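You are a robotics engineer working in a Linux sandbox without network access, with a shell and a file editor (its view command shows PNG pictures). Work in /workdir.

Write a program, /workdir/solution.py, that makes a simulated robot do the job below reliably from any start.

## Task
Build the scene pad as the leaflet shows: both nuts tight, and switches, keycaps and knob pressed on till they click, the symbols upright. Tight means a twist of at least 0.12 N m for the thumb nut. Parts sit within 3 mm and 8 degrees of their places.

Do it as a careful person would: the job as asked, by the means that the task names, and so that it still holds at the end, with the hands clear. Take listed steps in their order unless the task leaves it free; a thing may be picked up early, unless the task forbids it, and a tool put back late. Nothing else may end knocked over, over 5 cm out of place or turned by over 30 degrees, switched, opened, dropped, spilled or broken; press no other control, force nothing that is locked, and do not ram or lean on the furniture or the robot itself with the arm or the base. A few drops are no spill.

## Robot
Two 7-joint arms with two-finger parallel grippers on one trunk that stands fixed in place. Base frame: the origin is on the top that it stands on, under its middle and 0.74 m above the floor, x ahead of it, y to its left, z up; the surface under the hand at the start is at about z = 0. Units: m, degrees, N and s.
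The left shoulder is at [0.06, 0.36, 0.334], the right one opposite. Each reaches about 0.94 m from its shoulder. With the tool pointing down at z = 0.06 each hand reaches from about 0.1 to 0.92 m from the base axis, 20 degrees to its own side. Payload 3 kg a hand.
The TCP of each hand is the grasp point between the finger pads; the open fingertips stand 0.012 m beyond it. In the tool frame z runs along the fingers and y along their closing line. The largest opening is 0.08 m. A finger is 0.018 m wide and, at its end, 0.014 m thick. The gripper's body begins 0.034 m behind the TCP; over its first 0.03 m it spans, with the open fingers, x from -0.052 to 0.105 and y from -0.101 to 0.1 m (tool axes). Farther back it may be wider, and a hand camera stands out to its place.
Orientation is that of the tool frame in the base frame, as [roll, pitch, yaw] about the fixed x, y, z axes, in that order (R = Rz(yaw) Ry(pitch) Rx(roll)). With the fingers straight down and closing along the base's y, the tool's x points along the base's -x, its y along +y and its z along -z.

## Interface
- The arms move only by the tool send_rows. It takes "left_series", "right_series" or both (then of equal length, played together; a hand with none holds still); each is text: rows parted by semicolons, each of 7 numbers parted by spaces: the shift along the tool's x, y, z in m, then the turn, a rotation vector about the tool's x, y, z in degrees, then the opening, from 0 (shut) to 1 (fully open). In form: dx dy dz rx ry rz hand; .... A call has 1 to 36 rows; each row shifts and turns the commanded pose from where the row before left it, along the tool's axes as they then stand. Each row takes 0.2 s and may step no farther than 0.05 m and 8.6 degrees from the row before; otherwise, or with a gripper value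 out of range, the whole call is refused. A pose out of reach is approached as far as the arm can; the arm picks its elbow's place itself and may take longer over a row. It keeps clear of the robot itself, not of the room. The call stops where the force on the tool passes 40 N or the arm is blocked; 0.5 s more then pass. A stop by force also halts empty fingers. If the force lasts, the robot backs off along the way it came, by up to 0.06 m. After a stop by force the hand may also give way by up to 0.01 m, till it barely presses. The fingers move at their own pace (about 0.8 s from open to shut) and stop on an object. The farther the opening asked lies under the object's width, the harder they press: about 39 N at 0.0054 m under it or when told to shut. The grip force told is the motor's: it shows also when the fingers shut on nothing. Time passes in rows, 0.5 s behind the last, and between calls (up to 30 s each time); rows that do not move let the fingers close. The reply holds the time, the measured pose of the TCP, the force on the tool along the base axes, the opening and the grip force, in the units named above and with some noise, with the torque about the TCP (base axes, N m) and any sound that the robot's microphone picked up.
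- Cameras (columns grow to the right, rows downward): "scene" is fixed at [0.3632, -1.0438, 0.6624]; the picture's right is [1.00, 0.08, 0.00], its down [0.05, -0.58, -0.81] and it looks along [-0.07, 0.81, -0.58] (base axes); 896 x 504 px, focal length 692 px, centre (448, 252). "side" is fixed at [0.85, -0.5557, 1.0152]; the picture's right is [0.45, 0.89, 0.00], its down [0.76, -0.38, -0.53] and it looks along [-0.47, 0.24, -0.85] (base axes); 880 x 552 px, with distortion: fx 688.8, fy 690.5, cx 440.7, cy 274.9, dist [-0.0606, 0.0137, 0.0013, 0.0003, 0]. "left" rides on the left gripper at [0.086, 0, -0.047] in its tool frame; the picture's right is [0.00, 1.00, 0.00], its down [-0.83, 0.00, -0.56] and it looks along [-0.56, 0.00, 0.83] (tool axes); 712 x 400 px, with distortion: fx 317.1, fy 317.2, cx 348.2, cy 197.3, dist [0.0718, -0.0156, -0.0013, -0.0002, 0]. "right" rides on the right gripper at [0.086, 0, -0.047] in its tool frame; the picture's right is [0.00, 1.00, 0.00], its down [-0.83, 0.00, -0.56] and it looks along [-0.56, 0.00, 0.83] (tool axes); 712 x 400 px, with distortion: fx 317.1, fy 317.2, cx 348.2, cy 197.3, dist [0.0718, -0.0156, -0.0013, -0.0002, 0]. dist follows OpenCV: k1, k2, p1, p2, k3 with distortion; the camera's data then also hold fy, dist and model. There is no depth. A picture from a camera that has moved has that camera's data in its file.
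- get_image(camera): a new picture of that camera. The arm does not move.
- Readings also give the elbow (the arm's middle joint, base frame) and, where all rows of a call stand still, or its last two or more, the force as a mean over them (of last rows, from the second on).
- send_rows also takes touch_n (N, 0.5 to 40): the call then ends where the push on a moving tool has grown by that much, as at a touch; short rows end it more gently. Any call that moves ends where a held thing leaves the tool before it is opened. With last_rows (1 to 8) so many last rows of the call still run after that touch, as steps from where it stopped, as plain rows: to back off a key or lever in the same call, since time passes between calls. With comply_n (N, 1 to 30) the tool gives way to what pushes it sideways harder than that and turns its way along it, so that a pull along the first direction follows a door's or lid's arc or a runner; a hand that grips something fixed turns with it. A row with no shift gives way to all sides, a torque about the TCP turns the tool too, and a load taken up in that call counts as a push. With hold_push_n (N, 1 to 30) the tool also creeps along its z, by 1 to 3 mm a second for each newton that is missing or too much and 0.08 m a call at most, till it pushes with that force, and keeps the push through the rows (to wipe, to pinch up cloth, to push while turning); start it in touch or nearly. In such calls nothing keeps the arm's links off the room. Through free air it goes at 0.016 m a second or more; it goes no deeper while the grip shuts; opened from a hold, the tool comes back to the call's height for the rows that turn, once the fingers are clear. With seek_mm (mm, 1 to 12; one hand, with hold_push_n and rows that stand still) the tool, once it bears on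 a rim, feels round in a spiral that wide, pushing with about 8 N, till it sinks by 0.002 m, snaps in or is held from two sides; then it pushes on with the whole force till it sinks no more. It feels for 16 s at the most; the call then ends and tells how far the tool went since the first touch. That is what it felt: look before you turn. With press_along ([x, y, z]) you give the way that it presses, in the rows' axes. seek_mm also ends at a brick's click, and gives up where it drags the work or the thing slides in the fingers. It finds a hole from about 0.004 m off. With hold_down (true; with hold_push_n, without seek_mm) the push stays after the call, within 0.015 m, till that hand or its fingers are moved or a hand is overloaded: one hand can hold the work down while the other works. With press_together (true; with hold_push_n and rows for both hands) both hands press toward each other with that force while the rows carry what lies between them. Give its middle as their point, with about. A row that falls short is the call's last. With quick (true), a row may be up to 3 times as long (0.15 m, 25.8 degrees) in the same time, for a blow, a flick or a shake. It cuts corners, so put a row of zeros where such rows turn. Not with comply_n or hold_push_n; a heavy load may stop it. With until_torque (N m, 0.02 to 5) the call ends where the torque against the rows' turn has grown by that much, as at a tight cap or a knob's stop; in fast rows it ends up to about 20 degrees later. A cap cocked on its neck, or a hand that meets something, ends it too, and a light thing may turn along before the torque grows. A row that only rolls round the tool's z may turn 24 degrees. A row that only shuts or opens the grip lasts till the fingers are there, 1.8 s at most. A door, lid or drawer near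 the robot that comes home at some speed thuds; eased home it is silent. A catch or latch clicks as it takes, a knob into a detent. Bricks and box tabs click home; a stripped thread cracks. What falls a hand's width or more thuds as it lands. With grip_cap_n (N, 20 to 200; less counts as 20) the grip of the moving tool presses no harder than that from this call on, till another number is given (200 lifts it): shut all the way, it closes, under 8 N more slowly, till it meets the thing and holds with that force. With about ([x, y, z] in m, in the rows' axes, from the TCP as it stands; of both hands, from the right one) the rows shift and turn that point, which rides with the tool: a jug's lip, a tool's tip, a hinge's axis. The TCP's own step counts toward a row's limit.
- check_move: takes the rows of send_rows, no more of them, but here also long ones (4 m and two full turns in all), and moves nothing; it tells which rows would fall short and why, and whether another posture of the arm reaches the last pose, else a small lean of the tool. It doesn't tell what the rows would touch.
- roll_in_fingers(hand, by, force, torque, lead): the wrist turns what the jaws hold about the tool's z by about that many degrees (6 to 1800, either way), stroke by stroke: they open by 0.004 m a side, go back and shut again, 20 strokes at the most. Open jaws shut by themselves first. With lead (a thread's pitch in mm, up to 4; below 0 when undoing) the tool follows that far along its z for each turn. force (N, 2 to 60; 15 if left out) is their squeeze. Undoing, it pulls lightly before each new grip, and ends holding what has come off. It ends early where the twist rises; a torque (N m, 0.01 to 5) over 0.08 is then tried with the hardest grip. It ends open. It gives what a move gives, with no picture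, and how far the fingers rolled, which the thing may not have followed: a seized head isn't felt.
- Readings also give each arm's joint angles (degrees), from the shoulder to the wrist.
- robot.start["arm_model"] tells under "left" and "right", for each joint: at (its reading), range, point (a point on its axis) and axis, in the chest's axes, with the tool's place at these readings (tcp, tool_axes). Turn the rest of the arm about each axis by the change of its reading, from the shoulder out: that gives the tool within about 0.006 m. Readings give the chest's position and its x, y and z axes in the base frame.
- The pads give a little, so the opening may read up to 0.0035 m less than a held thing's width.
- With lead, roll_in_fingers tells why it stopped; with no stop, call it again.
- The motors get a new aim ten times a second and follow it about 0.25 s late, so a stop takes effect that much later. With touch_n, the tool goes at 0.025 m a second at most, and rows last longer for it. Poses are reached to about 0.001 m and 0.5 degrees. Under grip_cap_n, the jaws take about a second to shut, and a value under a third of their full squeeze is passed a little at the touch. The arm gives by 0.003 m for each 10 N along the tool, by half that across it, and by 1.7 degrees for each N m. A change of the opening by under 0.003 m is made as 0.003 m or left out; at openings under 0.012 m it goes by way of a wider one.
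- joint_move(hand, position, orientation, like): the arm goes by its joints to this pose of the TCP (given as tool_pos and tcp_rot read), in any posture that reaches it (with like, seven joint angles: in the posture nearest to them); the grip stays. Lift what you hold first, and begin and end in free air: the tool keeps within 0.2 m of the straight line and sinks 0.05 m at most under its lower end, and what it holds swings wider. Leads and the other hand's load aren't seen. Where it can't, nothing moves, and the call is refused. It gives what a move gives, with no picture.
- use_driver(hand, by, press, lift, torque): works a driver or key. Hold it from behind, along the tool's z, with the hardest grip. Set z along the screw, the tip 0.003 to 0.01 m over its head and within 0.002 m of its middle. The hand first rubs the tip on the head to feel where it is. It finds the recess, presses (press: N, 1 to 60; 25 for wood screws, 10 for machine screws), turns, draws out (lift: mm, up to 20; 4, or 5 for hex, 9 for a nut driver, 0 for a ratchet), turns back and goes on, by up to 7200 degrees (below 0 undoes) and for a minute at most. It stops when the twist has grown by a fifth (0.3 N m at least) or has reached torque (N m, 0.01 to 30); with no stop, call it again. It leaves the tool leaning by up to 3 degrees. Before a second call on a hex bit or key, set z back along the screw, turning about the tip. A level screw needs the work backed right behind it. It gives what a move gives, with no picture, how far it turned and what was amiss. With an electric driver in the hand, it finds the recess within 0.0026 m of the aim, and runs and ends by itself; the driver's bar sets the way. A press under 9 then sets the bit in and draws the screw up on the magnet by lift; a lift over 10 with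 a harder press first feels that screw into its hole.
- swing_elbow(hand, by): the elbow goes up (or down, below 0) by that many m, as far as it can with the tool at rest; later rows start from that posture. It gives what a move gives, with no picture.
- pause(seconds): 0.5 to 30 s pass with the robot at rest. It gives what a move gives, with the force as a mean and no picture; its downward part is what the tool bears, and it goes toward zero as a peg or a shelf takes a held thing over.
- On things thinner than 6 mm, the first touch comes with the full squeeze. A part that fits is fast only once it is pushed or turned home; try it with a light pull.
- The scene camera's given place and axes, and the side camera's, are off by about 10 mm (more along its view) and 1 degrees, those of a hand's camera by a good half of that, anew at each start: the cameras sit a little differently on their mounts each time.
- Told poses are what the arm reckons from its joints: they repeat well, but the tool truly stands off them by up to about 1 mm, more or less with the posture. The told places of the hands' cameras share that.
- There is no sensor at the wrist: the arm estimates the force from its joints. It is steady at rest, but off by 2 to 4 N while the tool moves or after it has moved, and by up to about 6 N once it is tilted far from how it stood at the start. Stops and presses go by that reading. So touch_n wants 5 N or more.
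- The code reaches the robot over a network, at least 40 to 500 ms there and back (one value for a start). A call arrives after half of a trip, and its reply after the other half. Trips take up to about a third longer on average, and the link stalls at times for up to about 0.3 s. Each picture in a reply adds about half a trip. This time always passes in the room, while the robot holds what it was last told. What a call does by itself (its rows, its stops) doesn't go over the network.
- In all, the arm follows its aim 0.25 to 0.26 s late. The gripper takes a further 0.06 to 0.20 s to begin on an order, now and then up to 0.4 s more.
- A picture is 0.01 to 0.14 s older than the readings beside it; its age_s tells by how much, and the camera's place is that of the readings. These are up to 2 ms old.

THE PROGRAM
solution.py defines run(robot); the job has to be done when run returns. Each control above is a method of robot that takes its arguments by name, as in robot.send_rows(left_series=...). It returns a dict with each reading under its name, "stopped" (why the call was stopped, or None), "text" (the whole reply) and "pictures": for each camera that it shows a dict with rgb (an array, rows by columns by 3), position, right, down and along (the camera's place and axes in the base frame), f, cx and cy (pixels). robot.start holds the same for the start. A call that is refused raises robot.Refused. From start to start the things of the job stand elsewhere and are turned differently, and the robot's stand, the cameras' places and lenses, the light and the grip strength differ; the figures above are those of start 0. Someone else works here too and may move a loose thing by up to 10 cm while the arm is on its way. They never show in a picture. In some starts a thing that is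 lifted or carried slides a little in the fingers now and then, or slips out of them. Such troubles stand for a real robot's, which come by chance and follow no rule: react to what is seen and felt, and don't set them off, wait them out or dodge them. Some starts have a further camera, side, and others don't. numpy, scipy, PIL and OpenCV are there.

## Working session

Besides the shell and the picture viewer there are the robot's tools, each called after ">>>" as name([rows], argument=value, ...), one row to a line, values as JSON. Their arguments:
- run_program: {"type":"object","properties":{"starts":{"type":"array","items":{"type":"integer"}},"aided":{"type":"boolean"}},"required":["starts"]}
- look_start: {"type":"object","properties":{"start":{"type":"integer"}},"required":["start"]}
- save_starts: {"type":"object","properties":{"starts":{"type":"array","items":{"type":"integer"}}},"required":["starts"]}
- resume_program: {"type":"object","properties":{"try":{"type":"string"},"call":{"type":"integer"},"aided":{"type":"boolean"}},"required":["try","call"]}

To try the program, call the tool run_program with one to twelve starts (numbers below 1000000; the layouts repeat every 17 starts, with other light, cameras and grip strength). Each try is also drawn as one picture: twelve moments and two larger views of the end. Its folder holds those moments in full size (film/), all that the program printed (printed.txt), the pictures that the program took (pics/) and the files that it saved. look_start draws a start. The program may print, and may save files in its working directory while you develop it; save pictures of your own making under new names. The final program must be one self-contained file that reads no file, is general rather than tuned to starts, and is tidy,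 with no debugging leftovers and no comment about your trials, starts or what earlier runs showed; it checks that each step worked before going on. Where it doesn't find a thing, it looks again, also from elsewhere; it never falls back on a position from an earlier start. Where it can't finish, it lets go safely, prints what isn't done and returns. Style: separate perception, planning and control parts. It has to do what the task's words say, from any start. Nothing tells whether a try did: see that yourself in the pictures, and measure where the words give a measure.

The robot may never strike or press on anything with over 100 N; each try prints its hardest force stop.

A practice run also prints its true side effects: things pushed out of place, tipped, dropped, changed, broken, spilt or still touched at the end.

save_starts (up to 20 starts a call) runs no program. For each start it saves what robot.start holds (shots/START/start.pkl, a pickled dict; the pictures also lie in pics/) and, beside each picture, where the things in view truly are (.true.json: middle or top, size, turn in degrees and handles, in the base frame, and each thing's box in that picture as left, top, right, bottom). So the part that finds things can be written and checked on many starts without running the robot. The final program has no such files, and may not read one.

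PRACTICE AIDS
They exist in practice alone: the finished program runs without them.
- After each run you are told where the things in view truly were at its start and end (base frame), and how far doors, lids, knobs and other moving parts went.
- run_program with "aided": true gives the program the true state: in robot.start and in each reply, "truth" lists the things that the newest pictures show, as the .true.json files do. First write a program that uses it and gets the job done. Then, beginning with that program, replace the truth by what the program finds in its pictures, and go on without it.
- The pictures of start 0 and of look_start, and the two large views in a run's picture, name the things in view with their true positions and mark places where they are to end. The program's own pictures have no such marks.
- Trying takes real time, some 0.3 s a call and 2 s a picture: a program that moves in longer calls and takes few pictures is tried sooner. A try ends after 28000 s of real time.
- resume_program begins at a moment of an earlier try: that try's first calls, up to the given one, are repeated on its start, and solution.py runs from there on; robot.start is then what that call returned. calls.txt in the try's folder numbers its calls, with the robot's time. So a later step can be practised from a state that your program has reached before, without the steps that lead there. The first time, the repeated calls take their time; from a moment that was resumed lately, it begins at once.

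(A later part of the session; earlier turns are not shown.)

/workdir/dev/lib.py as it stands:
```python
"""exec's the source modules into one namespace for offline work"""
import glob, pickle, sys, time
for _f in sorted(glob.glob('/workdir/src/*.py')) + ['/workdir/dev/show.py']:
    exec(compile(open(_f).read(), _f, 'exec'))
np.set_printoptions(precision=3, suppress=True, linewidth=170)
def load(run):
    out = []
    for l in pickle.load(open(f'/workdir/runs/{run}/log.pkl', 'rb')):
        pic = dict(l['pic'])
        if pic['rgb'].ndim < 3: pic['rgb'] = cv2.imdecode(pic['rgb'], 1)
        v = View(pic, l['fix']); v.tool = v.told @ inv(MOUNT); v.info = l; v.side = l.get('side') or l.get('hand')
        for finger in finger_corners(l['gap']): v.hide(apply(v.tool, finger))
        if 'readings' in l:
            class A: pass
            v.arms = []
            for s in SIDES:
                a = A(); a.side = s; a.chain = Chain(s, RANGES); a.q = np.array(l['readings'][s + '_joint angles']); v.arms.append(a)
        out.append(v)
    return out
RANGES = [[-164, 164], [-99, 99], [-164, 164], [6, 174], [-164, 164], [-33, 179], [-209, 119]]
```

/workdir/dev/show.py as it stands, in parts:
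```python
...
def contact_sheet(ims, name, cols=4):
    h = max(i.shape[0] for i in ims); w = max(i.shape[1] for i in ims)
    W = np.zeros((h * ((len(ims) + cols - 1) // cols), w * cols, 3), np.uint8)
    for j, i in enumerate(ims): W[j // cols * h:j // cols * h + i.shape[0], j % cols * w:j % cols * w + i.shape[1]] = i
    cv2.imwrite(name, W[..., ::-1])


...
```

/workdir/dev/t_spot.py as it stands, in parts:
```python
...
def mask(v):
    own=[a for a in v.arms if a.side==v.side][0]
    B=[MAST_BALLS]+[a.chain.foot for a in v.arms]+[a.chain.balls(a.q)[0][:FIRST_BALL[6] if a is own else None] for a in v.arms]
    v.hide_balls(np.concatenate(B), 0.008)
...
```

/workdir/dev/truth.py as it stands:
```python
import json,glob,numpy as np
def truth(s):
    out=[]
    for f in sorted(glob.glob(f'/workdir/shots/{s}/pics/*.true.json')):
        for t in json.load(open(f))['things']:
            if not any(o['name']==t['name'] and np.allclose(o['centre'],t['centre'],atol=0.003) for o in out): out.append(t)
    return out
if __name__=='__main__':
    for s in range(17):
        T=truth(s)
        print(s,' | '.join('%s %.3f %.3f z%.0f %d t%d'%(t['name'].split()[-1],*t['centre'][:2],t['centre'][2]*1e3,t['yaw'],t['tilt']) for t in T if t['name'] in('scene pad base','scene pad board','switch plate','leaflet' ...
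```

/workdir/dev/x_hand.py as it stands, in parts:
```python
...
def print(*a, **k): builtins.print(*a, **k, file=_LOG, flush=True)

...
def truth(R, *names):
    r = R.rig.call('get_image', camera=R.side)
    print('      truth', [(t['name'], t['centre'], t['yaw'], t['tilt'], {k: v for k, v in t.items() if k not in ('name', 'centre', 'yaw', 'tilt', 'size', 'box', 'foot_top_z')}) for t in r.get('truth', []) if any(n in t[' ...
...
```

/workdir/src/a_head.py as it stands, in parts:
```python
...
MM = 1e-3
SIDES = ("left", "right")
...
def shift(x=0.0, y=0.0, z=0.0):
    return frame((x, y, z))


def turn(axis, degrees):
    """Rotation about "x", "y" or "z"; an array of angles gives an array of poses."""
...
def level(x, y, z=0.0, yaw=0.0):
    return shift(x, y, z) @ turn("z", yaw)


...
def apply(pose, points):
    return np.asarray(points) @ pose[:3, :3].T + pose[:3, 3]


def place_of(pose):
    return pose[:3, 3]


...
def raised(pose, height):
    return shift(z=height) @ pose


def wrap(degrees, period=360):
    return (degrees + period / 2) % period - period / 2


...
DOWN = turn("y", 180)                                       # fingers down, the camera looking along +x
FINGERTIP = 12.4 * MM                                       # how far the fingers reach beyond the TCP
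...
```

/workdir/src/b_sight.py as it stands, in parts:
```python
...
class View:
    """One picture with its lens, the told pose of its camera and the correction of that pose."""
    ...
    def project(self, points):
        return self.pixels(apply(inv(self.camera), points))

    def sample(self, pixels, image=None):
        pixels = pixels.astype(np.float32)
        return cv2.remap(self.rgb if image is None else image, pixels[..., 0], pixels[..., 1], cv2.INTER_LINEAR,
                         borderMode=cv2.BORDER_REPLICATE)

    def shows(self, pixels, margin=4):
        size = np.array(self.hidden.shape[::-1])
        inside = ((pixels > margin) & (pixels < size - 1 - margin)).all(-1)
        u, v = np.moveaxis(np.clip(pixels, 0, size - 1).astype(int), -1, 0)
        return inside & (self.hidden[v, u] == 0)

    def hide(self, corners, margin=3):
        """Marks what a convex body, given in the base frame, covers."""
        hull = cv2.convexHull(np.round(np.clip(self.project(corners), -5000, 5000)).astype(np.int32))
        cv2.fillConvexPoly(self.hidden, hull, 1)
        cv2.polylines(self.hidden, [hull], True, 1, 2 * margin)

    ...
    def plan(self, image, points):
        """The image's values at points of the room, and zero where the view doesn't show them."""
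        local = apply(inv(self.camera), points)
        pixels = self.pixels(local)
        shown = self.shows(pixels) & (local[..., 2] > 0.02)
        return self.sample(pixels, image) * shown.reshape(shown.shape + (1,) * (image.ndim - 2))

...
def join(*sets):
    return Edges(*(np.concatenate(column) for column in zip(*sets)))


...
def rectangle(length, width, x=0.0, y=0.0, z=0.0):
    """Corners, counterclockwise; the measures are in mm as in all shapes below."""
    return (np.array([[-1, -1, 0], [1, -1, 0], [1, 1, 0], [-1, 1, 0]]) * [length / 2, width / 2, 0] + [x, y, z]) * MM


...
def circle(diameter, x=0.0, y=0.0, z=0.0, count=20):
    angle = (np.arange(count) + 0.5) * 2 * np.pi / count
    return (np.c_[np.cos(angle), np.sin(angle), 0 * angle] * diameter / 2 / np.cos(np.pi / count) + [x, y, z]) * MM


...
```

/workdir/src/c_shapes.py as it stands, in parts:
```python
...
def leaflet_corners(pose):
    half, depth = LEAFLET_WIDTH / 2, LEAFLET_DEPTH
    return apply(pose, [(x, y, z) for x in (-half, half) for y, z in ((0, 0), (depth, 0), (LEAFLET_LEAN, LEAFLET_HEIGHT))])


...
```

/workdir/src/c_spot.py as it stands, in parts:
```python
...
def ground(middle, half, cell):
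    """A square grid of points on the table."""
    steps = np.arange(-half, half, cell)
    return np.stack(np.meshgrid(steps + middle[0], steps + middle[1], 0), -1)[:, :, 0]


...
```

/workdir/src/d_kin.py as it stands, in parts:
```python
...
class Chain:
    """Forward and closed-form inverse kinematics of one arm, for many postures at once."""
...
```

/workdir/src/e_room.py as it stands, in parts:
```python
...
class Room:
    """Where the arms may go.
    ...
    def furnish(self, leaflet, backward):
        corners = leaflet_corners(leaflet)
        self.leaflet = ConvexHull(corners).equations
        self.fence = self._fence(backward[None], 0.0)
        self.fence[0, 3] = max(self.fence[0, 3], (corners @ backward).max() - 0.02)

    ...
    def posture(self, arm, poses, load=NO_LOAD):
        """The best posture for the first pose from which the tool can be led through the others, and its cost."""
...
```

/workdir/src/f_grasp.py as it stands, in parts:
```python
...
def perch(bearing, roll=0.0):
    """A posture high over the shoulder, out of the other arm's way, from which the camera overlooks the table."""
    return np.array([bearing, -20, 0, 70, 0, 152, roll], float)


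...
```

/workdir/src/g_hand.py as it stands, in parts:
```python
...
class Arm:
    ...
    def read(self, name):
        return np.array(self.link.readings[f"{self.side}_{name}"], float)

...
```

```bash
cd /workdir; grep -v truth runs/016_start0/log.txt | cut -c1-250 | tail -12; echo; grep -v truth runs/017_start0/log.txt | cut -c1-170 | head -20;  tail -5 runs/017_start0/printed.txt | cut -c1-900; echo; grep -v truth runs/014_start0/log.txt | cut -c1-220 | sed -n '1,14p'; grep -v truth runs/015_start0/log.txt | cut -c1-220 | tail -5
```

```text
384.2 r turn [352.90 -236.30 39.00 | -179.60 -0.30 25.20] off [0.4, 0.2, 0.4] F [0.4, 0.8, 0.4] Mz -0.01 gap 25.6 grip 0.0 right hand out of reach, approached as far as the arm can: row 1 (row 1: joint 7 at its end (1 is at the shoulder); short by 0.
385.3 r grip [353.00 -236.40 38.70 | -179.60 -0.30 25.20] off [0.5, 0.1, 0.7] F [-0.1, 1.5, -0.2] Mz -0.1 gap 16.6 grip 39.3 
until 0.2 0
386.2 r turn [353.00 -236.40 38.70 | -179.60 -0.30 25.10] off [0.3, -0.4, 0.7] F [-0.9, 2.1, -0.2] Mz -0.06 gap 16.6 grip 38.9 right hand out of reach, approached as far as the arm can: row 1 (row 1: joint 7 at its end (1 is at the shoulder); short b
387.7 r grip [353.00 -236.40 38.70 | -179.60 -0.30 25.10] off [0.3, -0.4, 0.7] F [0.0, 0.8, -0.4] Mz -0.06 gap 26.6 grip 0.2 
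393.7 r grip [352.80 -237.10 38.70 | 179.60 0.00 169.10] off [-0.3, 1.2, 0.7] F [0.0, 1.2, -0.1] Mz -0.02 gap 26.6 grip 0.1 
until 0.3 0.026
400.0 r turn [353.10 -236.60 38.80 | -179.90 -0.10 97.10] off [0.7, 0.2, 0.6] F [0.2, 0.3, 1.0] Mz 0.12 gap 26.6 grip 0.0 
401.1 r grip [353.10 -236.60 38.80 | -179.90 -0.20 97.20] off [0.7, 0.2, 0.6] F [-0.5, 0.5, 1.3] Mz 0.11 gap 16.6 grip 38.9 
until 0.3 0
404.1 r turn [353.10 -236.40 38.80 | 180.00 -0.10 76.50] off [0.2, -0.5, 0.6] F [0.9, 0.6, 0.0] Mz -0.06 gap 16.6 grip 39.0 stopped in row 6 (right hand): the torque grew by the amount asked; the commanded pose is now the measured one
405.5 r grip [353.10 -236.40 38.80 | 180.00 -0.10 76.60] off [-0.0, -0.0, 0.0] F [1.0, 0.2, 0.0] Mz 0.03 gap 26.6 grip 0.1 

406.4 r grip [353.00 -236.20 38.70 | 180.00 -0.10 76.60] off [0.0, 0.0, 0.0] F [0.9, 0.1, 0.0] Mz 0.03 gap 26.6 grip 0.0 
411.4 r go [353.00 -236.40 38.30 | 180.00 -0.20 114.20] off [-0.2, 0.0, 0.4] F [-0.2, 1.0, -0.6] Mz 0.08 gap 26.6 grip 0.1 stopped in row 3 (right hand): the torque grew 
UNTIL 0.03 0.026 turned 2.4 True
412.3 r grip [353.00 -236.30 38.30 | 180.00 -0.20 114.20] off [0.1, 0.0, 0.0] F [-0.4, 1.0, -0.5] Mz 0.09 gap 26.6 grip 0.0 
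416.4 r go [352.90 -236.50 38.90 | 180.00 -0.20 108.30] off [-0.3, -0.0, -0.2] F [0.0, 1.2, -0.7] Mz 0.15 gap 26.6 grip 0.0 stopped in row 5 (right hand): the torque grew
UNTIL 0.05 0.026 turned 8.5 True
417.4 r grip [352.90 -236.50 38.90 | 180.00 -0.20 108.30] off [0.0, -0.0, 0.0] F [0.0, 0.9, -0.8] Mz 0.12 gap 26.6 grip 0.0 
421.3 r go [352.90 -236.60 38.60 | 180.00 -0.20 114.20] off [-0.4, -0.0, 0.1] F [-1.0, -0.2, -0.6] Mz 0.12 gap 26.6 grip 0.1 stopped in row 3 (right hand): the torque gre
UNTIL 0.08 0.026 turned 2.2 True
422.2 r grip [352.90 -236.60 38.60 | 180.00 -0.20 114.20] off [0.0, 0.0, 0.0] F [-1.0, -0.1, -0.7] Mz 0.11 gap 26.6 grip 0.1 
426.0 r go [352.90 -236.70 38.30 | 180.00 -0.20 113.60] off [-0.5, -0.0, 0.4] F [1.3, 1.6, -0.6] Mz 0.15 gap 26.6 grip 0.0 stopped in row 3 (right hand): the torque grew 
UNTIL 0.11 0.026 turned 2.9 True
426.9 r grip [352.90 -236.70 38.30 | 180.00 -0.20 113.60] off [0.0, 0.0, 0.0] F [1.2, 1.3, -0.6] Mz 0.13 gap 26.6 grip 0.0 
430.9 r grip [352.90 -236.10 38.60 | 180.00 -0.20 116.70] off [0.1, -0.0, 0.1] F [0.2, 0.5, 1.0] Mz 0.0 gap 16.6 grip 39.1 
432.0 r go [352.90 -236.10 38.60 | 180.00 -0.20 114.10] off [0.1, -0.1, 0.1] F [0.5, 0.8, 0.2] Mz -0.17 gap 16.6 grip 39.1 stopped in row 3 (right hand): the torque grew 
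UNTIL 0.2 0 turned 2.6 True
433.2 r grip [352.90 -236.10 38.50 | 180.00 -0.20 114.20] off [-0.0, 0.0, 0.1] F [1.1, 1.0, 0.0] Mz 0.0 gap 26.3 grip 0.1 
437.1 r grip [352.80 -236.30 38.30 | 179.90 -0.20 116.80] off [-0.0, -0.2, 0.4] F [1.1, 0.1, -0.4] Mz -0.03 gap 16.6 grip 38.7 
438.3 r go [352.70 -236.40 38.30 | -180.00 -0.20 113.90] off [-0.2, -0.3, 0.4] F [0.1, 1.5, 1.5] Mz 0.07 gap 16.6 grip 39.4 stopped in row 3 (right hand): the torque grew
UNTIL 0.24 0 turned 2.9 True

242.1 r back [354.20 -235.70 40.70 | 179.10 0.80 25.70] off [0.8, -0.6, -1.7] F [-1.0, 0.3, -1.0] Mz 0.02 gap 28.1 grip 0.0 right hand out of reach, approached as far as the arm can: row 8 (row 8: joint 3, 7 at its end (
243.4 r grip [354.20 -235.80 40.90 | 179.20 0.80 25.60] off [0.7, -0.6, -1.9] F [-1.7, 0.7, 0.6] Mz 0.04 gap 16.6 grip 38.8 
244.9 r turn [354.10 -235.90 40.80 | 179.20 0.40 3.70] off [0.3, -0.7, -1.8] F [0.5, 0.6, 1.3] Mz 0.04 gap 16.6 grip 39.2 
246.4 r turn [354.00 -236.00 40.80 | 179.20 0.00 -18.20] off [-0.1, -0.7, -1.8] F [1.0, 1.2, -0.7] Mz 0.0 gap 16.6 grip 38.7 
248.3 r turn [353.90 -236.00 40.80 | 179.30 -0.50 -40.30] off [-0.4, -0.6, -1.8] F [0.7, 0.4, -0.6] Mz -0.01 gap 16.6 grip 38.8 
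249.8 r turn [354.00 -236.00 40.70 | 179.30 -0.50 -62.40] off [-0.5, -0.5, -1.7] F [-1.3, 1.4, 0.4] Mz -0.02 gap 16.6 grip 39.7 
251.6 r turn [354.00 -235.90 40.70 | 179.60 -0.80 -84.40] off [-0.7, -0.3, -1.7] F [-0.6, -0.8, 1.9] Mz 0.06 gap 16.6 grip 38.8 
253.2 r turn [354.10 -236.00 40.60 | 179.60 -0.70 -106.20] off [-0.7, -0.1, -1.6] F [-0.8, -0.1, 0.9] Mz 0.11 gap 16.6 grip 38.9 
255.0 r turn [354.10 -236.00 40.60 | -179.90 -0.70 -128.30] off [-0.7, 0.2, -1.6] F [-0.4, 1.1, 0.7] Mz 0.02 gap 16.6 grip 38.8 
256.5 r turn [354.20 -236.00 40.50 | -179.60 -0.90 -150.60] off [-0.6, 0.4, -1.5] F [-0.6, 0.5, -0.8] Mz 0.14 gap 16.6 grip 39.2 
258.0 r grip [354.20 -236.00 40.50 | -179.60 -0.90 -150.50] off [-0.6, 0.4, -1.5] F [-0.4, 0.7, -1.0] Mz 0.15 gap 26.6 grip 0.0 
260.7 r back [354.10 -235.80 41.00 | 179.40 0.50 25.80] off [0.6, -0.6, -2.0] F [0.0, 1.3, -0.7] Mz 0.03 gap 26.6 grip 0.1 
261.8 r grip [354.20 -235.70 41.10 | 179.30 0.50 25.70] off [0.8, -0.6, -2.1] F [0.6, 1.2, -0.5] Mz -0.03 gap 16.6 grip 38.8 
263.3 r turn [354.30 -235.90 41.10 | 179.20 0.40 3.60] off [0.5, -0.7, -2.1] F [-0.1, 0.6, 1.8] Mz 0.08 gap 16.6 grip 39.1 
404.4 r turn [354.20 -235.90 41.20 | -180.00 -0.90 -128.30] off [-0.1, -0.0, -0.6] F [-3.2, 2.0, 0.4] Mz 0.23 gap 16.6 grip 39.4 
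       {'left_mean force': [0.64, -0.09, -0.75], 'right_mean force': [-3.44, 2.16, 0.37]} [0.32, 0.11, 0.19, 0.27]
411.6 r turn [354.20 -236.20 41.20 | -179.50 -0.60 -150.30] off [0.0, -0.2, -0.6] F [0.9, 1.9, 0.3] Mz -0.12 gap 16.6 grip 39.0 
       {'left_mean force': [0.71, -0.13, -0.75], 'right_mean force': [-0.11, 1.85, 0.44]} [0.14, 0.12, -0.06, 0.07]
417.9 r grip [354.10 -236.20 41.20 | -179.60 -0.70 -150.20] off [0.1, -0.2, -0.6] F [0.0, 1.5, 0.2] Mz 0.08 gap 26.3 grip 0.1 
```

```bash
cd /workdir; cat >> src/c_spot.py <<'E'


Blob = namedtuple("Blob", "place kind distance")
BLOB_CELL, BLOB_HEIGHT = 2 * MM, 8 * MM


def blobs(view, farthest=0.55):
    """Small things that stand out from the table, with a first guess at what they are."""
    eye = place_of(view.camera)
    grid = ground(eye, min(1.5 * eye[2], np.sqrt(max(farthest ** 2 - eye[2] ** 2, 0.01))), BLOB_CELL) + [0, 0, BLOB_HEIGHT]
    sharpness = max(0.5, 0.4 * BLOB_CELL * view.lens[0, 0] / eye[2])
    tints = view.plan(cv2.GaussianBlur(view.tints, (0, 0), sharpness), grid)
    shown = view.plan(np.ones(view.hidden.shape, np.float32), grid) > 0.5
    table = cv2.medianBlur(np.clip(128 + 100 * tints, 0, 255).astype(np.uint8), 31).astype(np.float32) / 100 - 1.275
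    tints = (tints - table) * shown[..., None]
    energy = cv2.GaussianBlur(norm(tints * np.float32([0.6, 1, 0.7]), axis=2), (0, 0), 1.0)
    lumps = cv2.GaussianBlur(np.minimum(energy, 0.35), (0, 0), 2.8)
    peaks = (lumps == cv2.dilate(lumps, np.ones((11, 11)))) & (lumps > 0.06)
    peaks &= (cv2.erode(shown.astype(np.uint8), np.ones((9, 9))) > 0) & (norm(table[..., 1:], axis=2) < 0.15)
    spokes = (np.arange(5, 15)[:, None, None] * circle(2, count=24)[:, :2] / MM).astype(np.float32)
    found = []
    for row, column in zip(*np.nonzero(peaks)):
        around = view.sample(spokes + [column, row], energy)
        if around.min(0).max() < 0.75 * min(lumps[row, column], 0.2):
            found.append((grid[row, column] * [1, 1, 0], cv2.getRectSubPix(tints[..., 0].copy(), (13, 13), (float(column), float(row))), np.dstack([cv2.getRectSubPix(tints[..., k].copy(), (13, 13), (float(column), float(row))) for k in range(3)]), lumps[row, column], around.min(0).max(), norm(grid[row, column] - eye)))
    return found
E
cat > dev/t_blob.py <<'E'
exec(open('/workdir/dev/t_spot.py').read().split("if __name__=='__main__':\n  ims")[0])
R=pickle.load(open('/workdir/dev/rooms.pkl','rb'))
rows=[]; 
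def box(pose,l,w,h): return apply(pose,np.r_[rectangle(l,w),rectangle(l,w,z=h)])
for s in R:
    V=load(f'023_start{s}'); L,B=R[s]; T=truth(s)
    small=[t for t in T if t['size'][0]<0.03]
    for k,v in enumerate(V[2:]):
        mask(v); v.hide(leaflet_corners(L),12)
        v.hide(box(B,190,90,16),4)
        for t in T:
            if t['name'] in('scene pad board','switch plate'): v.hide(box(level(*t['centre'][:2],0,t['yaw']),170,68,20),4)
        t0=time.time(); F=blobs(v); dt=time.time()-t0
        P=np.array([t['centre'] for t in small]); vis=v.shows(v.project(P),12)&(norm(P-place_of(v.camera),axis=1)<0.55)&(apply(inv(v.camera),P)[:,2]>0)
        got=set()
        for f in F:
            d=norm(P[:,:2]-f[0][:2],axis=1); j=d.argmin(); name=small[j]['name'].split()[0] if d[j]<0.025 else '?'
            if name!='?': got.add(j)
            uv=v.project(f[0]+[0,0,0.008]); crop=cv2.getRectSubPix(v.rgb.astype(np.uint8),(32,32),tuple(map(float,uv)))
            rows.append((name,s,k,f,crop))
        miss=[small[j]['name'] for j in np.nonzero(vis)[0] if j not in got]
        if miss: print(s,k,'missed',miss,'%.2fs'%dt)
pickle.dump(rows,open('/workdir/tmp/blobs.pkl','wb'))
from collections import Counter; print(Counter(r[0] for r in rows))
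ims=[]
for n in sorted(set(r[0] for r in rows)):
    ims+= [cv2.resize(r[4],(48,48)) for r in rows if r[0]==n][:64]
    while len(ims)%32: ims.append(np.zeros((48,48,3),np.uint8))
contact_sheet(ims,'/workdir/tmp/a.png',32)
E
python dev/t_blob.py
```

```text
1 0 missed ['plus keycap'] 0.04s
1 1 missed ['plus keycap'] 0.04s
1 2 missed ['record keycap'] 0.04s
8 0 missed ['thumb nut'] 0.04s
10 2 missed ['key switch', 'record keycap'] 0.03s
10 3 missed ['key switch'] 0.04s
11 0 missed ['thumb nut'] 0.04s
11 2 missed ['thumb nut'] 0.04s
12 1 missed ['key switch'] 0.04s
12 4 missed ['key switch'] 0.04s
15 0 missed ['key switch'] 0.04s
Counter({'key': 170, 'thumb': 55, '?': 46, 'pause': 39, 'stop': 33, 'plus': 28, 'record': 27, 'minus': 27, 'play': 26, 'volume': 5})
```

View /workdir/tmp/a.png

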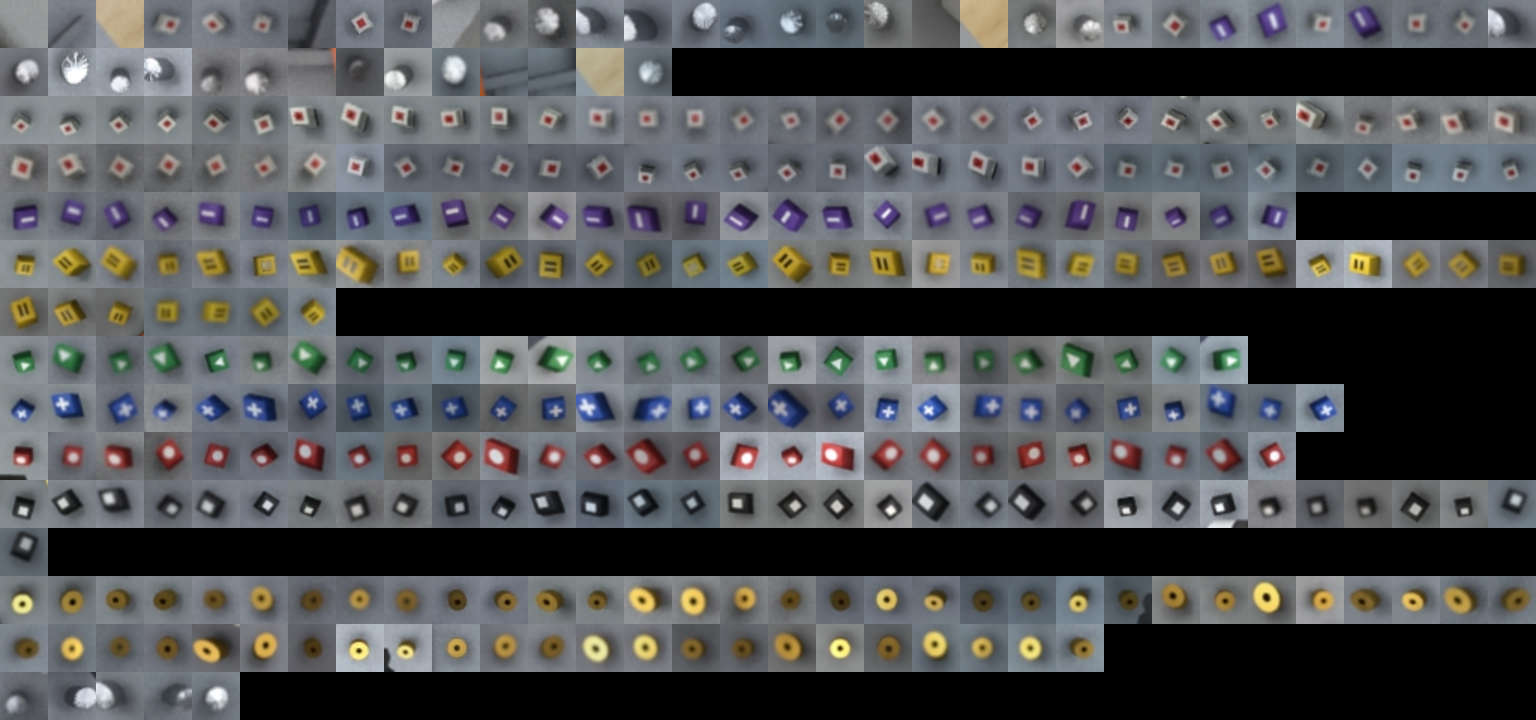

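```bash
cd /workdir; python - <<'E'
exec(open('dev/lib.py').read())
rows=pickle.load(open('tmp/blobs.pkl','rb'))
def feat(P):
    P=P.reshape(-1,3); c=norm(P[:,1:],axis=1); top=np.argsort(-c)[:40]; m=P[top].mean(0)
    t8=P[np.argsort(-P[:,1])[:6]].mean(0)
    L=np.sort(P[:,0])
    return [np.degrees(np.arctan2(m[2],m[1])),norm(m[1:]),m[0],t8[1],L[:30].mean(),L[-15:].mean()]
print('hue chroma light redcore dark bright | lump ring')
for n in sorted(set(r[0] for r in rows)):
    F=np.array([feat(r[3][2])+list(r[3][3:5]) for r in rows if r[0]==n])
    if n=='?':
        for k,f in enumerate(F):
            if f[1]<0.12 or k in(2,21,44): print('   ',k,f.round(2))
        continue
    print(n,' '.join('%.2f..%.2f'%(a,b) for a,b in zip(F.min(0),F.max(0))))
E
```

```text
hue chroma light redcore dark bright | lump ring
    0 [38.64  0.01  0.16  0.02  0.    0.21  0.1   0.05]
    1 [-14.24   0.01  -0.14   0.02  -0.33  -0.04   0.11   0.07]
    2 [68.49  0.34  0.07  0.13 -0.    0.12  0.22  0.05]
    6 [24.54  0.02 -0.42  0.03 -0.74 -0.04  0.25  0.12]
    9 [-79.96   0.01   0.09   0.02  -0.03   0.18   0.09   0.06]
    10 [35.2   0.01  0.03  0.02 -0.51  0.5   0.22  0.02]
    11 [30.78  0.02  0.07  0.04 -0.42  0.71  0.24  0.09]
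    12 [76.    0.01 -0.04  0.02 -0.64  0.37  0.26  0.03]
    13 [-123.      0.01   -0.32    0.03   -0.65    0.27    0.28    0.05]
    14 [55.42  0.03  0.31  0.03 -0.48  0.45  0.2   0.02]
    15 [41.15  0.01 -0.19  0.05 -0.54  0.17  0.23  0.05]
    16 [54.43  0.04  0.41  0.04 -0.36  0.61  0.19  0.03]
    17 [54.91  0.05 -0.25  0.04 -0.36  0.1   0.15  0.02]
    18 [88.09  0.01 -0.12  0.01 -0.41  0.45  0.17  0.03]
    19 [81.44  0.01 -0.3   0.01 -0.42  0.    0.17  0.13]
    21 [68.93  0.02 -0.    0.01 -0.24  0.5   0.15  0.04]
    22 [-130.68    0.02   -0.33    0.01   -0.46    0.37    0.18    0.03]
    31 [-80.3    0.    -0.24   0.02  -0.61   0.46   0.26   0.02]
    32 [56.41  0.03  0.23  0.03 -0.38  0.58  0.22  0.03]
    33 [55.99  0.06  0.29  0.04 -0.29  0.42  0.14  0.03]
    34 [104.12   0.01  -0.14   0.03  -0.62   0.35   0.23   0.02]
    35 [-50.59   0.    -0.27   0.03  -0.58   0.27   0.24   0.02]
    36 [53.95  0.02 -0.11  0.03 -0.54  0.23  0.22  0.02]
    37 [56.89  0.03  0.07  0.03 -0.47  0.48  0.19  0.02]
    38 [-110.48    0.02   -0.15    0.01   -0.2     0.      0.07    0.05]
    39 [52.65  0.07 -0.27  0.05 -0.33  0.07  0.14  0.04]
    40 [-169.5     0.     -0.19    0.01   -0.63    0.34    0.25    0.02]
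    41 [54.39  0.1   0.57  0.07 -0.37  0.66  0.26  0.02]
    42 [-135.69    0.02   -0.24    0.01   -0.3     0.      0.11    0.08]
    43 [-134.15    0.02   -0.25    0.     -0.29   -0.01    0.11    0.06]
    44 [67.57  0.35  0.02  0.14 -0.01  0.1   0.22  0.1 ]
    45 [58.18  0.04  0.39  0.03 -0.17  0.58  0.19  0.04]
key 35.57..54.67 0.11..0.34 -0.17..0.23 0.26..0.89 -0.72..-0.17 0.10..0.37 0.15..0.25 0.01..0.08
minus -57.61..-54.91 0.42..0.58 -0.92..-0.33 0.29..0.38 -1.13..-0.45 0.03..0.18 0.26..0.32 0.01..0.11
pause 78.92..81.25 0.89..1.33 -0.66..-0.21 0.18..0.24 -0.88..-0.30 -0.07..0.08 0.31..0.33 0.01..0.10
play 162.28..165.65 0.50..0.64 -0.94..-0.43 -0.01..0.01 -1.18..-0.47 0.09..0.25 0.30..0.32 0.01..0.07
plus -115.41..-110.11 0.57..0.81 -0.86..-0.34 0.00..0.02 -1.05..-0.46 0.15..0.31 0.28..0.32 0.01..0.05
record 29.07..30.42 0.73..1.08 -0.99..-0.31 0.80..1.03 -1.22..-0.39 0.16..0.48 0.32..0.33 0.01..0.04
stop 36.30..74.22 0.03..0.06 -0.69..-0.20 0.03..0.06 -1.44..-0.78 0.14..0.41 0.25..0.32 0.01..0.10
thumb 71.99..83.58 0.44..0.93 -0.84..0.25 0.11..0.39 -0.91..-0.22 -0.08..0.49 0.29..0.33 0.01..0.14
volume -62.28..93.40 0.00..0.07 -0.25..0.56 0.01..0.05 -0.63..-0.24 0.25..0.66 0.16..0.26 0.04..0.11
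```

```bash
cd /workdir; python - <<'E'
s=open('src/c_spot.py').read()
s=s[:s.index('Blob = namedtuple')]
s+='''Blob = namedtuple("Blob", "place name distance")
HUES = {"minus": -56, "plus": -113, "play": 164, "record": 30, "pause": 80}


def name_by_colour(tints):
    """What a small thing seems to be, from the tints of a patch that covers it."""
    light, red, _ = np.sort(tints, 0).T
    _, *colour = tints[np.argsort(-norm(tints[:, 1:], axis=1))[:40]].mean(0)
    hue, depth = np.degrees(np.arctan2(colour[1], colour[0])), norm(colour)
    darkest, lightest = light[:30].mean(), light[-15:].mean()
    if depth > 0.38:
        name = min(HUES, key=lambda name: abs(wrap(HUES[name] - hue)))
        return "nut" if name == "pause" and (hue < 77 or depth < 0.88) else name
    if red[-6:].mean() > 0.17:
        return "switch"
    if darkest < -0.72 and lightest > 0.08:
        return "stop"
    return "knob" if depth < 0.15 and darkest < -0.15 and lightest > 0.05 else None


def blobs(view, farthest=0.55):
    """The small things that stand alone on the table in this view."""
    eye, cell = place_of(view.camera), 2 * MM
    grid = ground(eye, min(1.5 * eye[2], np.sqrt(max(farthest ** 2 - eye[2] ** 2, 0.01))), cell) + [0, 0, 8 * MM]
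    tints = view.plan(cv2.GaussianBlur(view.tints, (0, 0), max(0.5, 0.4 * cell * view.lens[0, 0] / eye[2])), grid)
    shown = view.plan(np.ones(view.hidden.shape, np.uint8), grid)
    table = cv2.medianBlur(np.clip(128 + 100 * tints, 0, 255).astype(np.uint8), 31) / np.float32(100) - 1.275
    tints = (tints - table) * shown[..., None]
    energy = cv2.GaussianBlur(norm(tints * np.float32([0.6, 1, 0.7]), axis=2), (0, 0), 1.0)
    lumps = cv2.GaussianBlur(np.minimum(energy, 0.35), (0, 0), 2.8)
    peaks = (lumps == cv2.dilate(lumps, np.ones((11, 11)))) & (lumps > 0.1) & (norm(table[..., 1:], axis=2) < 0.15)
    peaks &= cv2.erode(shown, np.ones((13, 13)), borderValue=0) > 0
    spokes = np.arange(5, 15)[:, None, None] * circle(2, count=24)[:, :2] / MM
    found = []
    for row, column in zip(*np.nonzero(peaks)):
        alone = view.sample(spokes + [column, row], energy).min(0).max() < 0.75 * min(lumps[row, column], 0.2)
        name = name_by_colour(tints[row - 6:row + 7, column - 6:column + 7].reshape(-1, 3))
        if alone and name:
            found.append(Blob(grid[row, column] * [1, 1, 0], name, norm(grid[row, column] - eye)))
    return found
'''
open('src/c_spot.py','w').write(s)
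E
cat > dev/t_reach.py <<'E'
exec(open('/workdir/dev/lib.py').read())
exec(open('/workdir/dev/truth.py').read().split('if __name__')[0])
R=pickle.load(open('/workdir/dev/rooms.pkl','rb'))
class A:
    def __init__(s,side,q): s.side=side; s.chain=Chain(side,RANGES); s.q=np.array(q,float)
def room_of(s):
    st=pickle.load(open(f'/workdir/shots/{s}/start.pkl','rb'))
    arms=[A(x,st[x+'_joint angles']) for x in SIDES]; room=Room(arms)
    for a in arms: a.q=perch(47)
    L,B=R[{3:2,7:2,5:4,14:2,16:0}.get(s,s)]
    room.furnish(L,B[:3,1]); return room,arms,B
if __name__=='__main__':
  for s in range(17):
    room,arms,B=room_of(s); out=[]
    for t in truth(s):
        if t['size'][0]>0.03: continue
        P=level(*t['centre'][:2],0,t['yaw'])
        if min(norm(P[:2,3]-c) for c in ((0.06,.36),(0.06,-.36)))>0.26 and norm(P[:2,3])>0.2: continue
        def n(tilt,yaws,side=0):
            c=0
            for y in yaws:
                G=P@level(0,0,0.004,y)@DOWN@turn('y',tilt)@turn('x',side)@shift(z=-FINGERTIP)
                c+=any(np.isfinite(room.posture(a,[raised(G,0.06),G])[1]) for a in arms)
            return c
        k=n(0,range(0,360,90))
        if k<2: out.append('%s(%d,%d) up %d/4'%(t['name'].split()[0],*P[:2,3]*1e3,k)+(' any %d/12'%n(0,range(15,360,30))+' tilts %s'%[n(tl,range(15,360,30)) for tl in (-40,-25,-12,12,25,40)] if k==0 else ''))
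    print(s,'; '.join(out),flush=True)
E
time python dev/t_reach.py; python -c "
exec(open('dev/lib.py').read())
print((DOWN@turn('y',20))[:3,:3], apply(DOWN@turn('y',20),[0.092,0,-0.062]))"
```

```text
0 
1 key(112,59) up 1/4; play(172,-20) up 1/4; pause(144,-55) up 1/4; minus(198,303) up 1/4; volume(63,52) up 0/4 any 0/12 tilts [2, 0, 0, 0, 0, 0]
2 key(55,-121) up 1/4; record(153,-262) up 0/4 any 0/12 tilts [4, 4, 4, 1, 2, 4]; pause(101,-117) up 1/4
3 thumb(75,-45) up 0/4 any 0/12 tilts [3, 0, 0, 0, 0, 0]; key(185,-381) up 0/4 any 0/12 tilts [4, 4, 4, 1, 2, 4]
4 thumb(193,-426) up 0/4 any 0/12 tilts [5, 3, 4, 2, 3, 5]
5 key(199,-380) up 0/4 any 0/12 tilts [4, 4, 4, 2, 3, 4]; play(108,-483) up 0/4 any 0/12 tilts [4, 4, 4, 1, 2, 4]
6 key(94,-468) up 0/4 any 0/12 tilts [3, 3, 3, 0, 0, 3]; key(203,-414) up 0/4 any 0/12 tilts [5, 3, 5, 3, 3, 5]; plus(186,-295) up 0/4 any 2/12 tilts [5, 5, 4, 1, 4, 5]
7 thumb(119,-198) up 1/4; pause(128,-251) up 0/4 any 0/12 tilts [4, 4, 4, 1, 2, 4]
8 key(117,13) up 0/4 any 0/12 tilts [5, 4, 1, 0, 1, 5]; key(120,63) up 1/4; key(72,78) up 0/4 any 0/12 tilts [3, 3, 3, 0, 0, 3]; play(-31,104) up 0/4 any 1/12 tilts [2, 3, 3, 0, 1, 2]; pause(129,-65) up 1/4
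9 key(131,-264) up 0/4 any 0/12 tilts [3, 4, 3, 0, 1, 3]; record(114,-41) up 0/4 any 0/12 tilts [5, 4, 3, 0, 1, 5]; stop(143,-1) up 1/4; plus(87,-82) up 1/4
10 key(131,-271) up 0/4 any 0/12 tilts [3, 4, 3, 0, 0, 3]; key(48,73) up 0/4 any 0/12 tilts [4, 3, 0, 0, 0, 2]; stop(131,-22) up 0/4 any 2/12 tilts [5, 5, 4, 1, 2, 5]
11 
12 thumb(204,-306) up 1/4; key(83,-83) up 0/4 any 1/12 tilts [3, 4, 3, 0, 1, 3]; key(123,-62) up 1/4; key(65,52) up 0/4 any 0/12 tilts [2, 0, 0, 0, 0, 0]; key(38,-199) up 1/4
13 
14 key(75,-211) up 0/4 any 0/12 tilts [3, 4, 4, 2, 2, 3]; stop(114,-255) up 0/4 any 0/12 tilts [3, 4, 3, 0, 1, 3]
15 thumb(60,235) up 0/4 any 0/12 tilts [3, 3, 2, 0, 1, 3]; key(82,100) up 1/4; record(146,-37) up 1/4; play(20,111) up 1/4; minus(97,7) up 0/4 any 0/12 tilts [3, 0, 0, 0, 0, 0]
16 thumb(94,-215) up 1/4; record(144,-265) up 0/4 any 0/12 tilts [4, 4, 3, 0, 1, 4]; stop(203,-349) up 0/4 any 0/12 tilts [4, 5, 4, 2, 3, 4]
[[-0.94   0.    -0.342]
 [ 0.     1.     0.   ]
 [ 0.342  0.    -0.94 ]] [-0.065  0.     0.09 ]
real	0m21.955s
user	0m21.665s
sys	0m0.476s
```

```bash
cd /workdir; python - <<'E'
exec(open('dev/lib.py').read())
ims=[]
def crop(v):
    loc=apply(inv(v.camera),[0.03,0,0.06])
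    c=v.project(np.array([0.03,0,0.06])); r=0.11*v.lens[0,0]/loc[2]
    if loc[2]<0.1 or not v.shows(c,30): return
    s=440/(2*r); M=np.array([[s,0,220-s*c[0]],[0,s,220-s*c[1]]])
    im=cv2.warpAffine((255*(v.rgb/255)**0.6).astype(np.uint8),M,(440,440),flags=cv2.INTER_CUBIC)
    for z,col in ((0,(255,0,0)),(0.07,(0,255,0)),(0.09,(0,255,255))):
        for P in ([circle(100,z=z*1e3)] if z==0 else [rectangle(100,60,10,0,z*1e3)]):
            cv2.polylines(im,[np.round(v.project(P)*s+M[:,2]).astype(np.int32)],True,col,1)
    ims.append((loc[2],im))
for s in (4,9,12): 
    for v in load(f'023_start{s}')[2:]: crop(v)
ims=[i for d,i in sorted(ims,key=lambda x:x[0])[:4]],
A=ims[0]; ims=[]
for s in (0,9,12,1):
    st=pickle.load(open(f'shots/{s}/start.pkl','rb'))
    crop(View(st['pictures']['scene']))
contact_sheet(A+[i for d,i in ims],'tmp/a.png',4)
E
```

```text
(no output)
```

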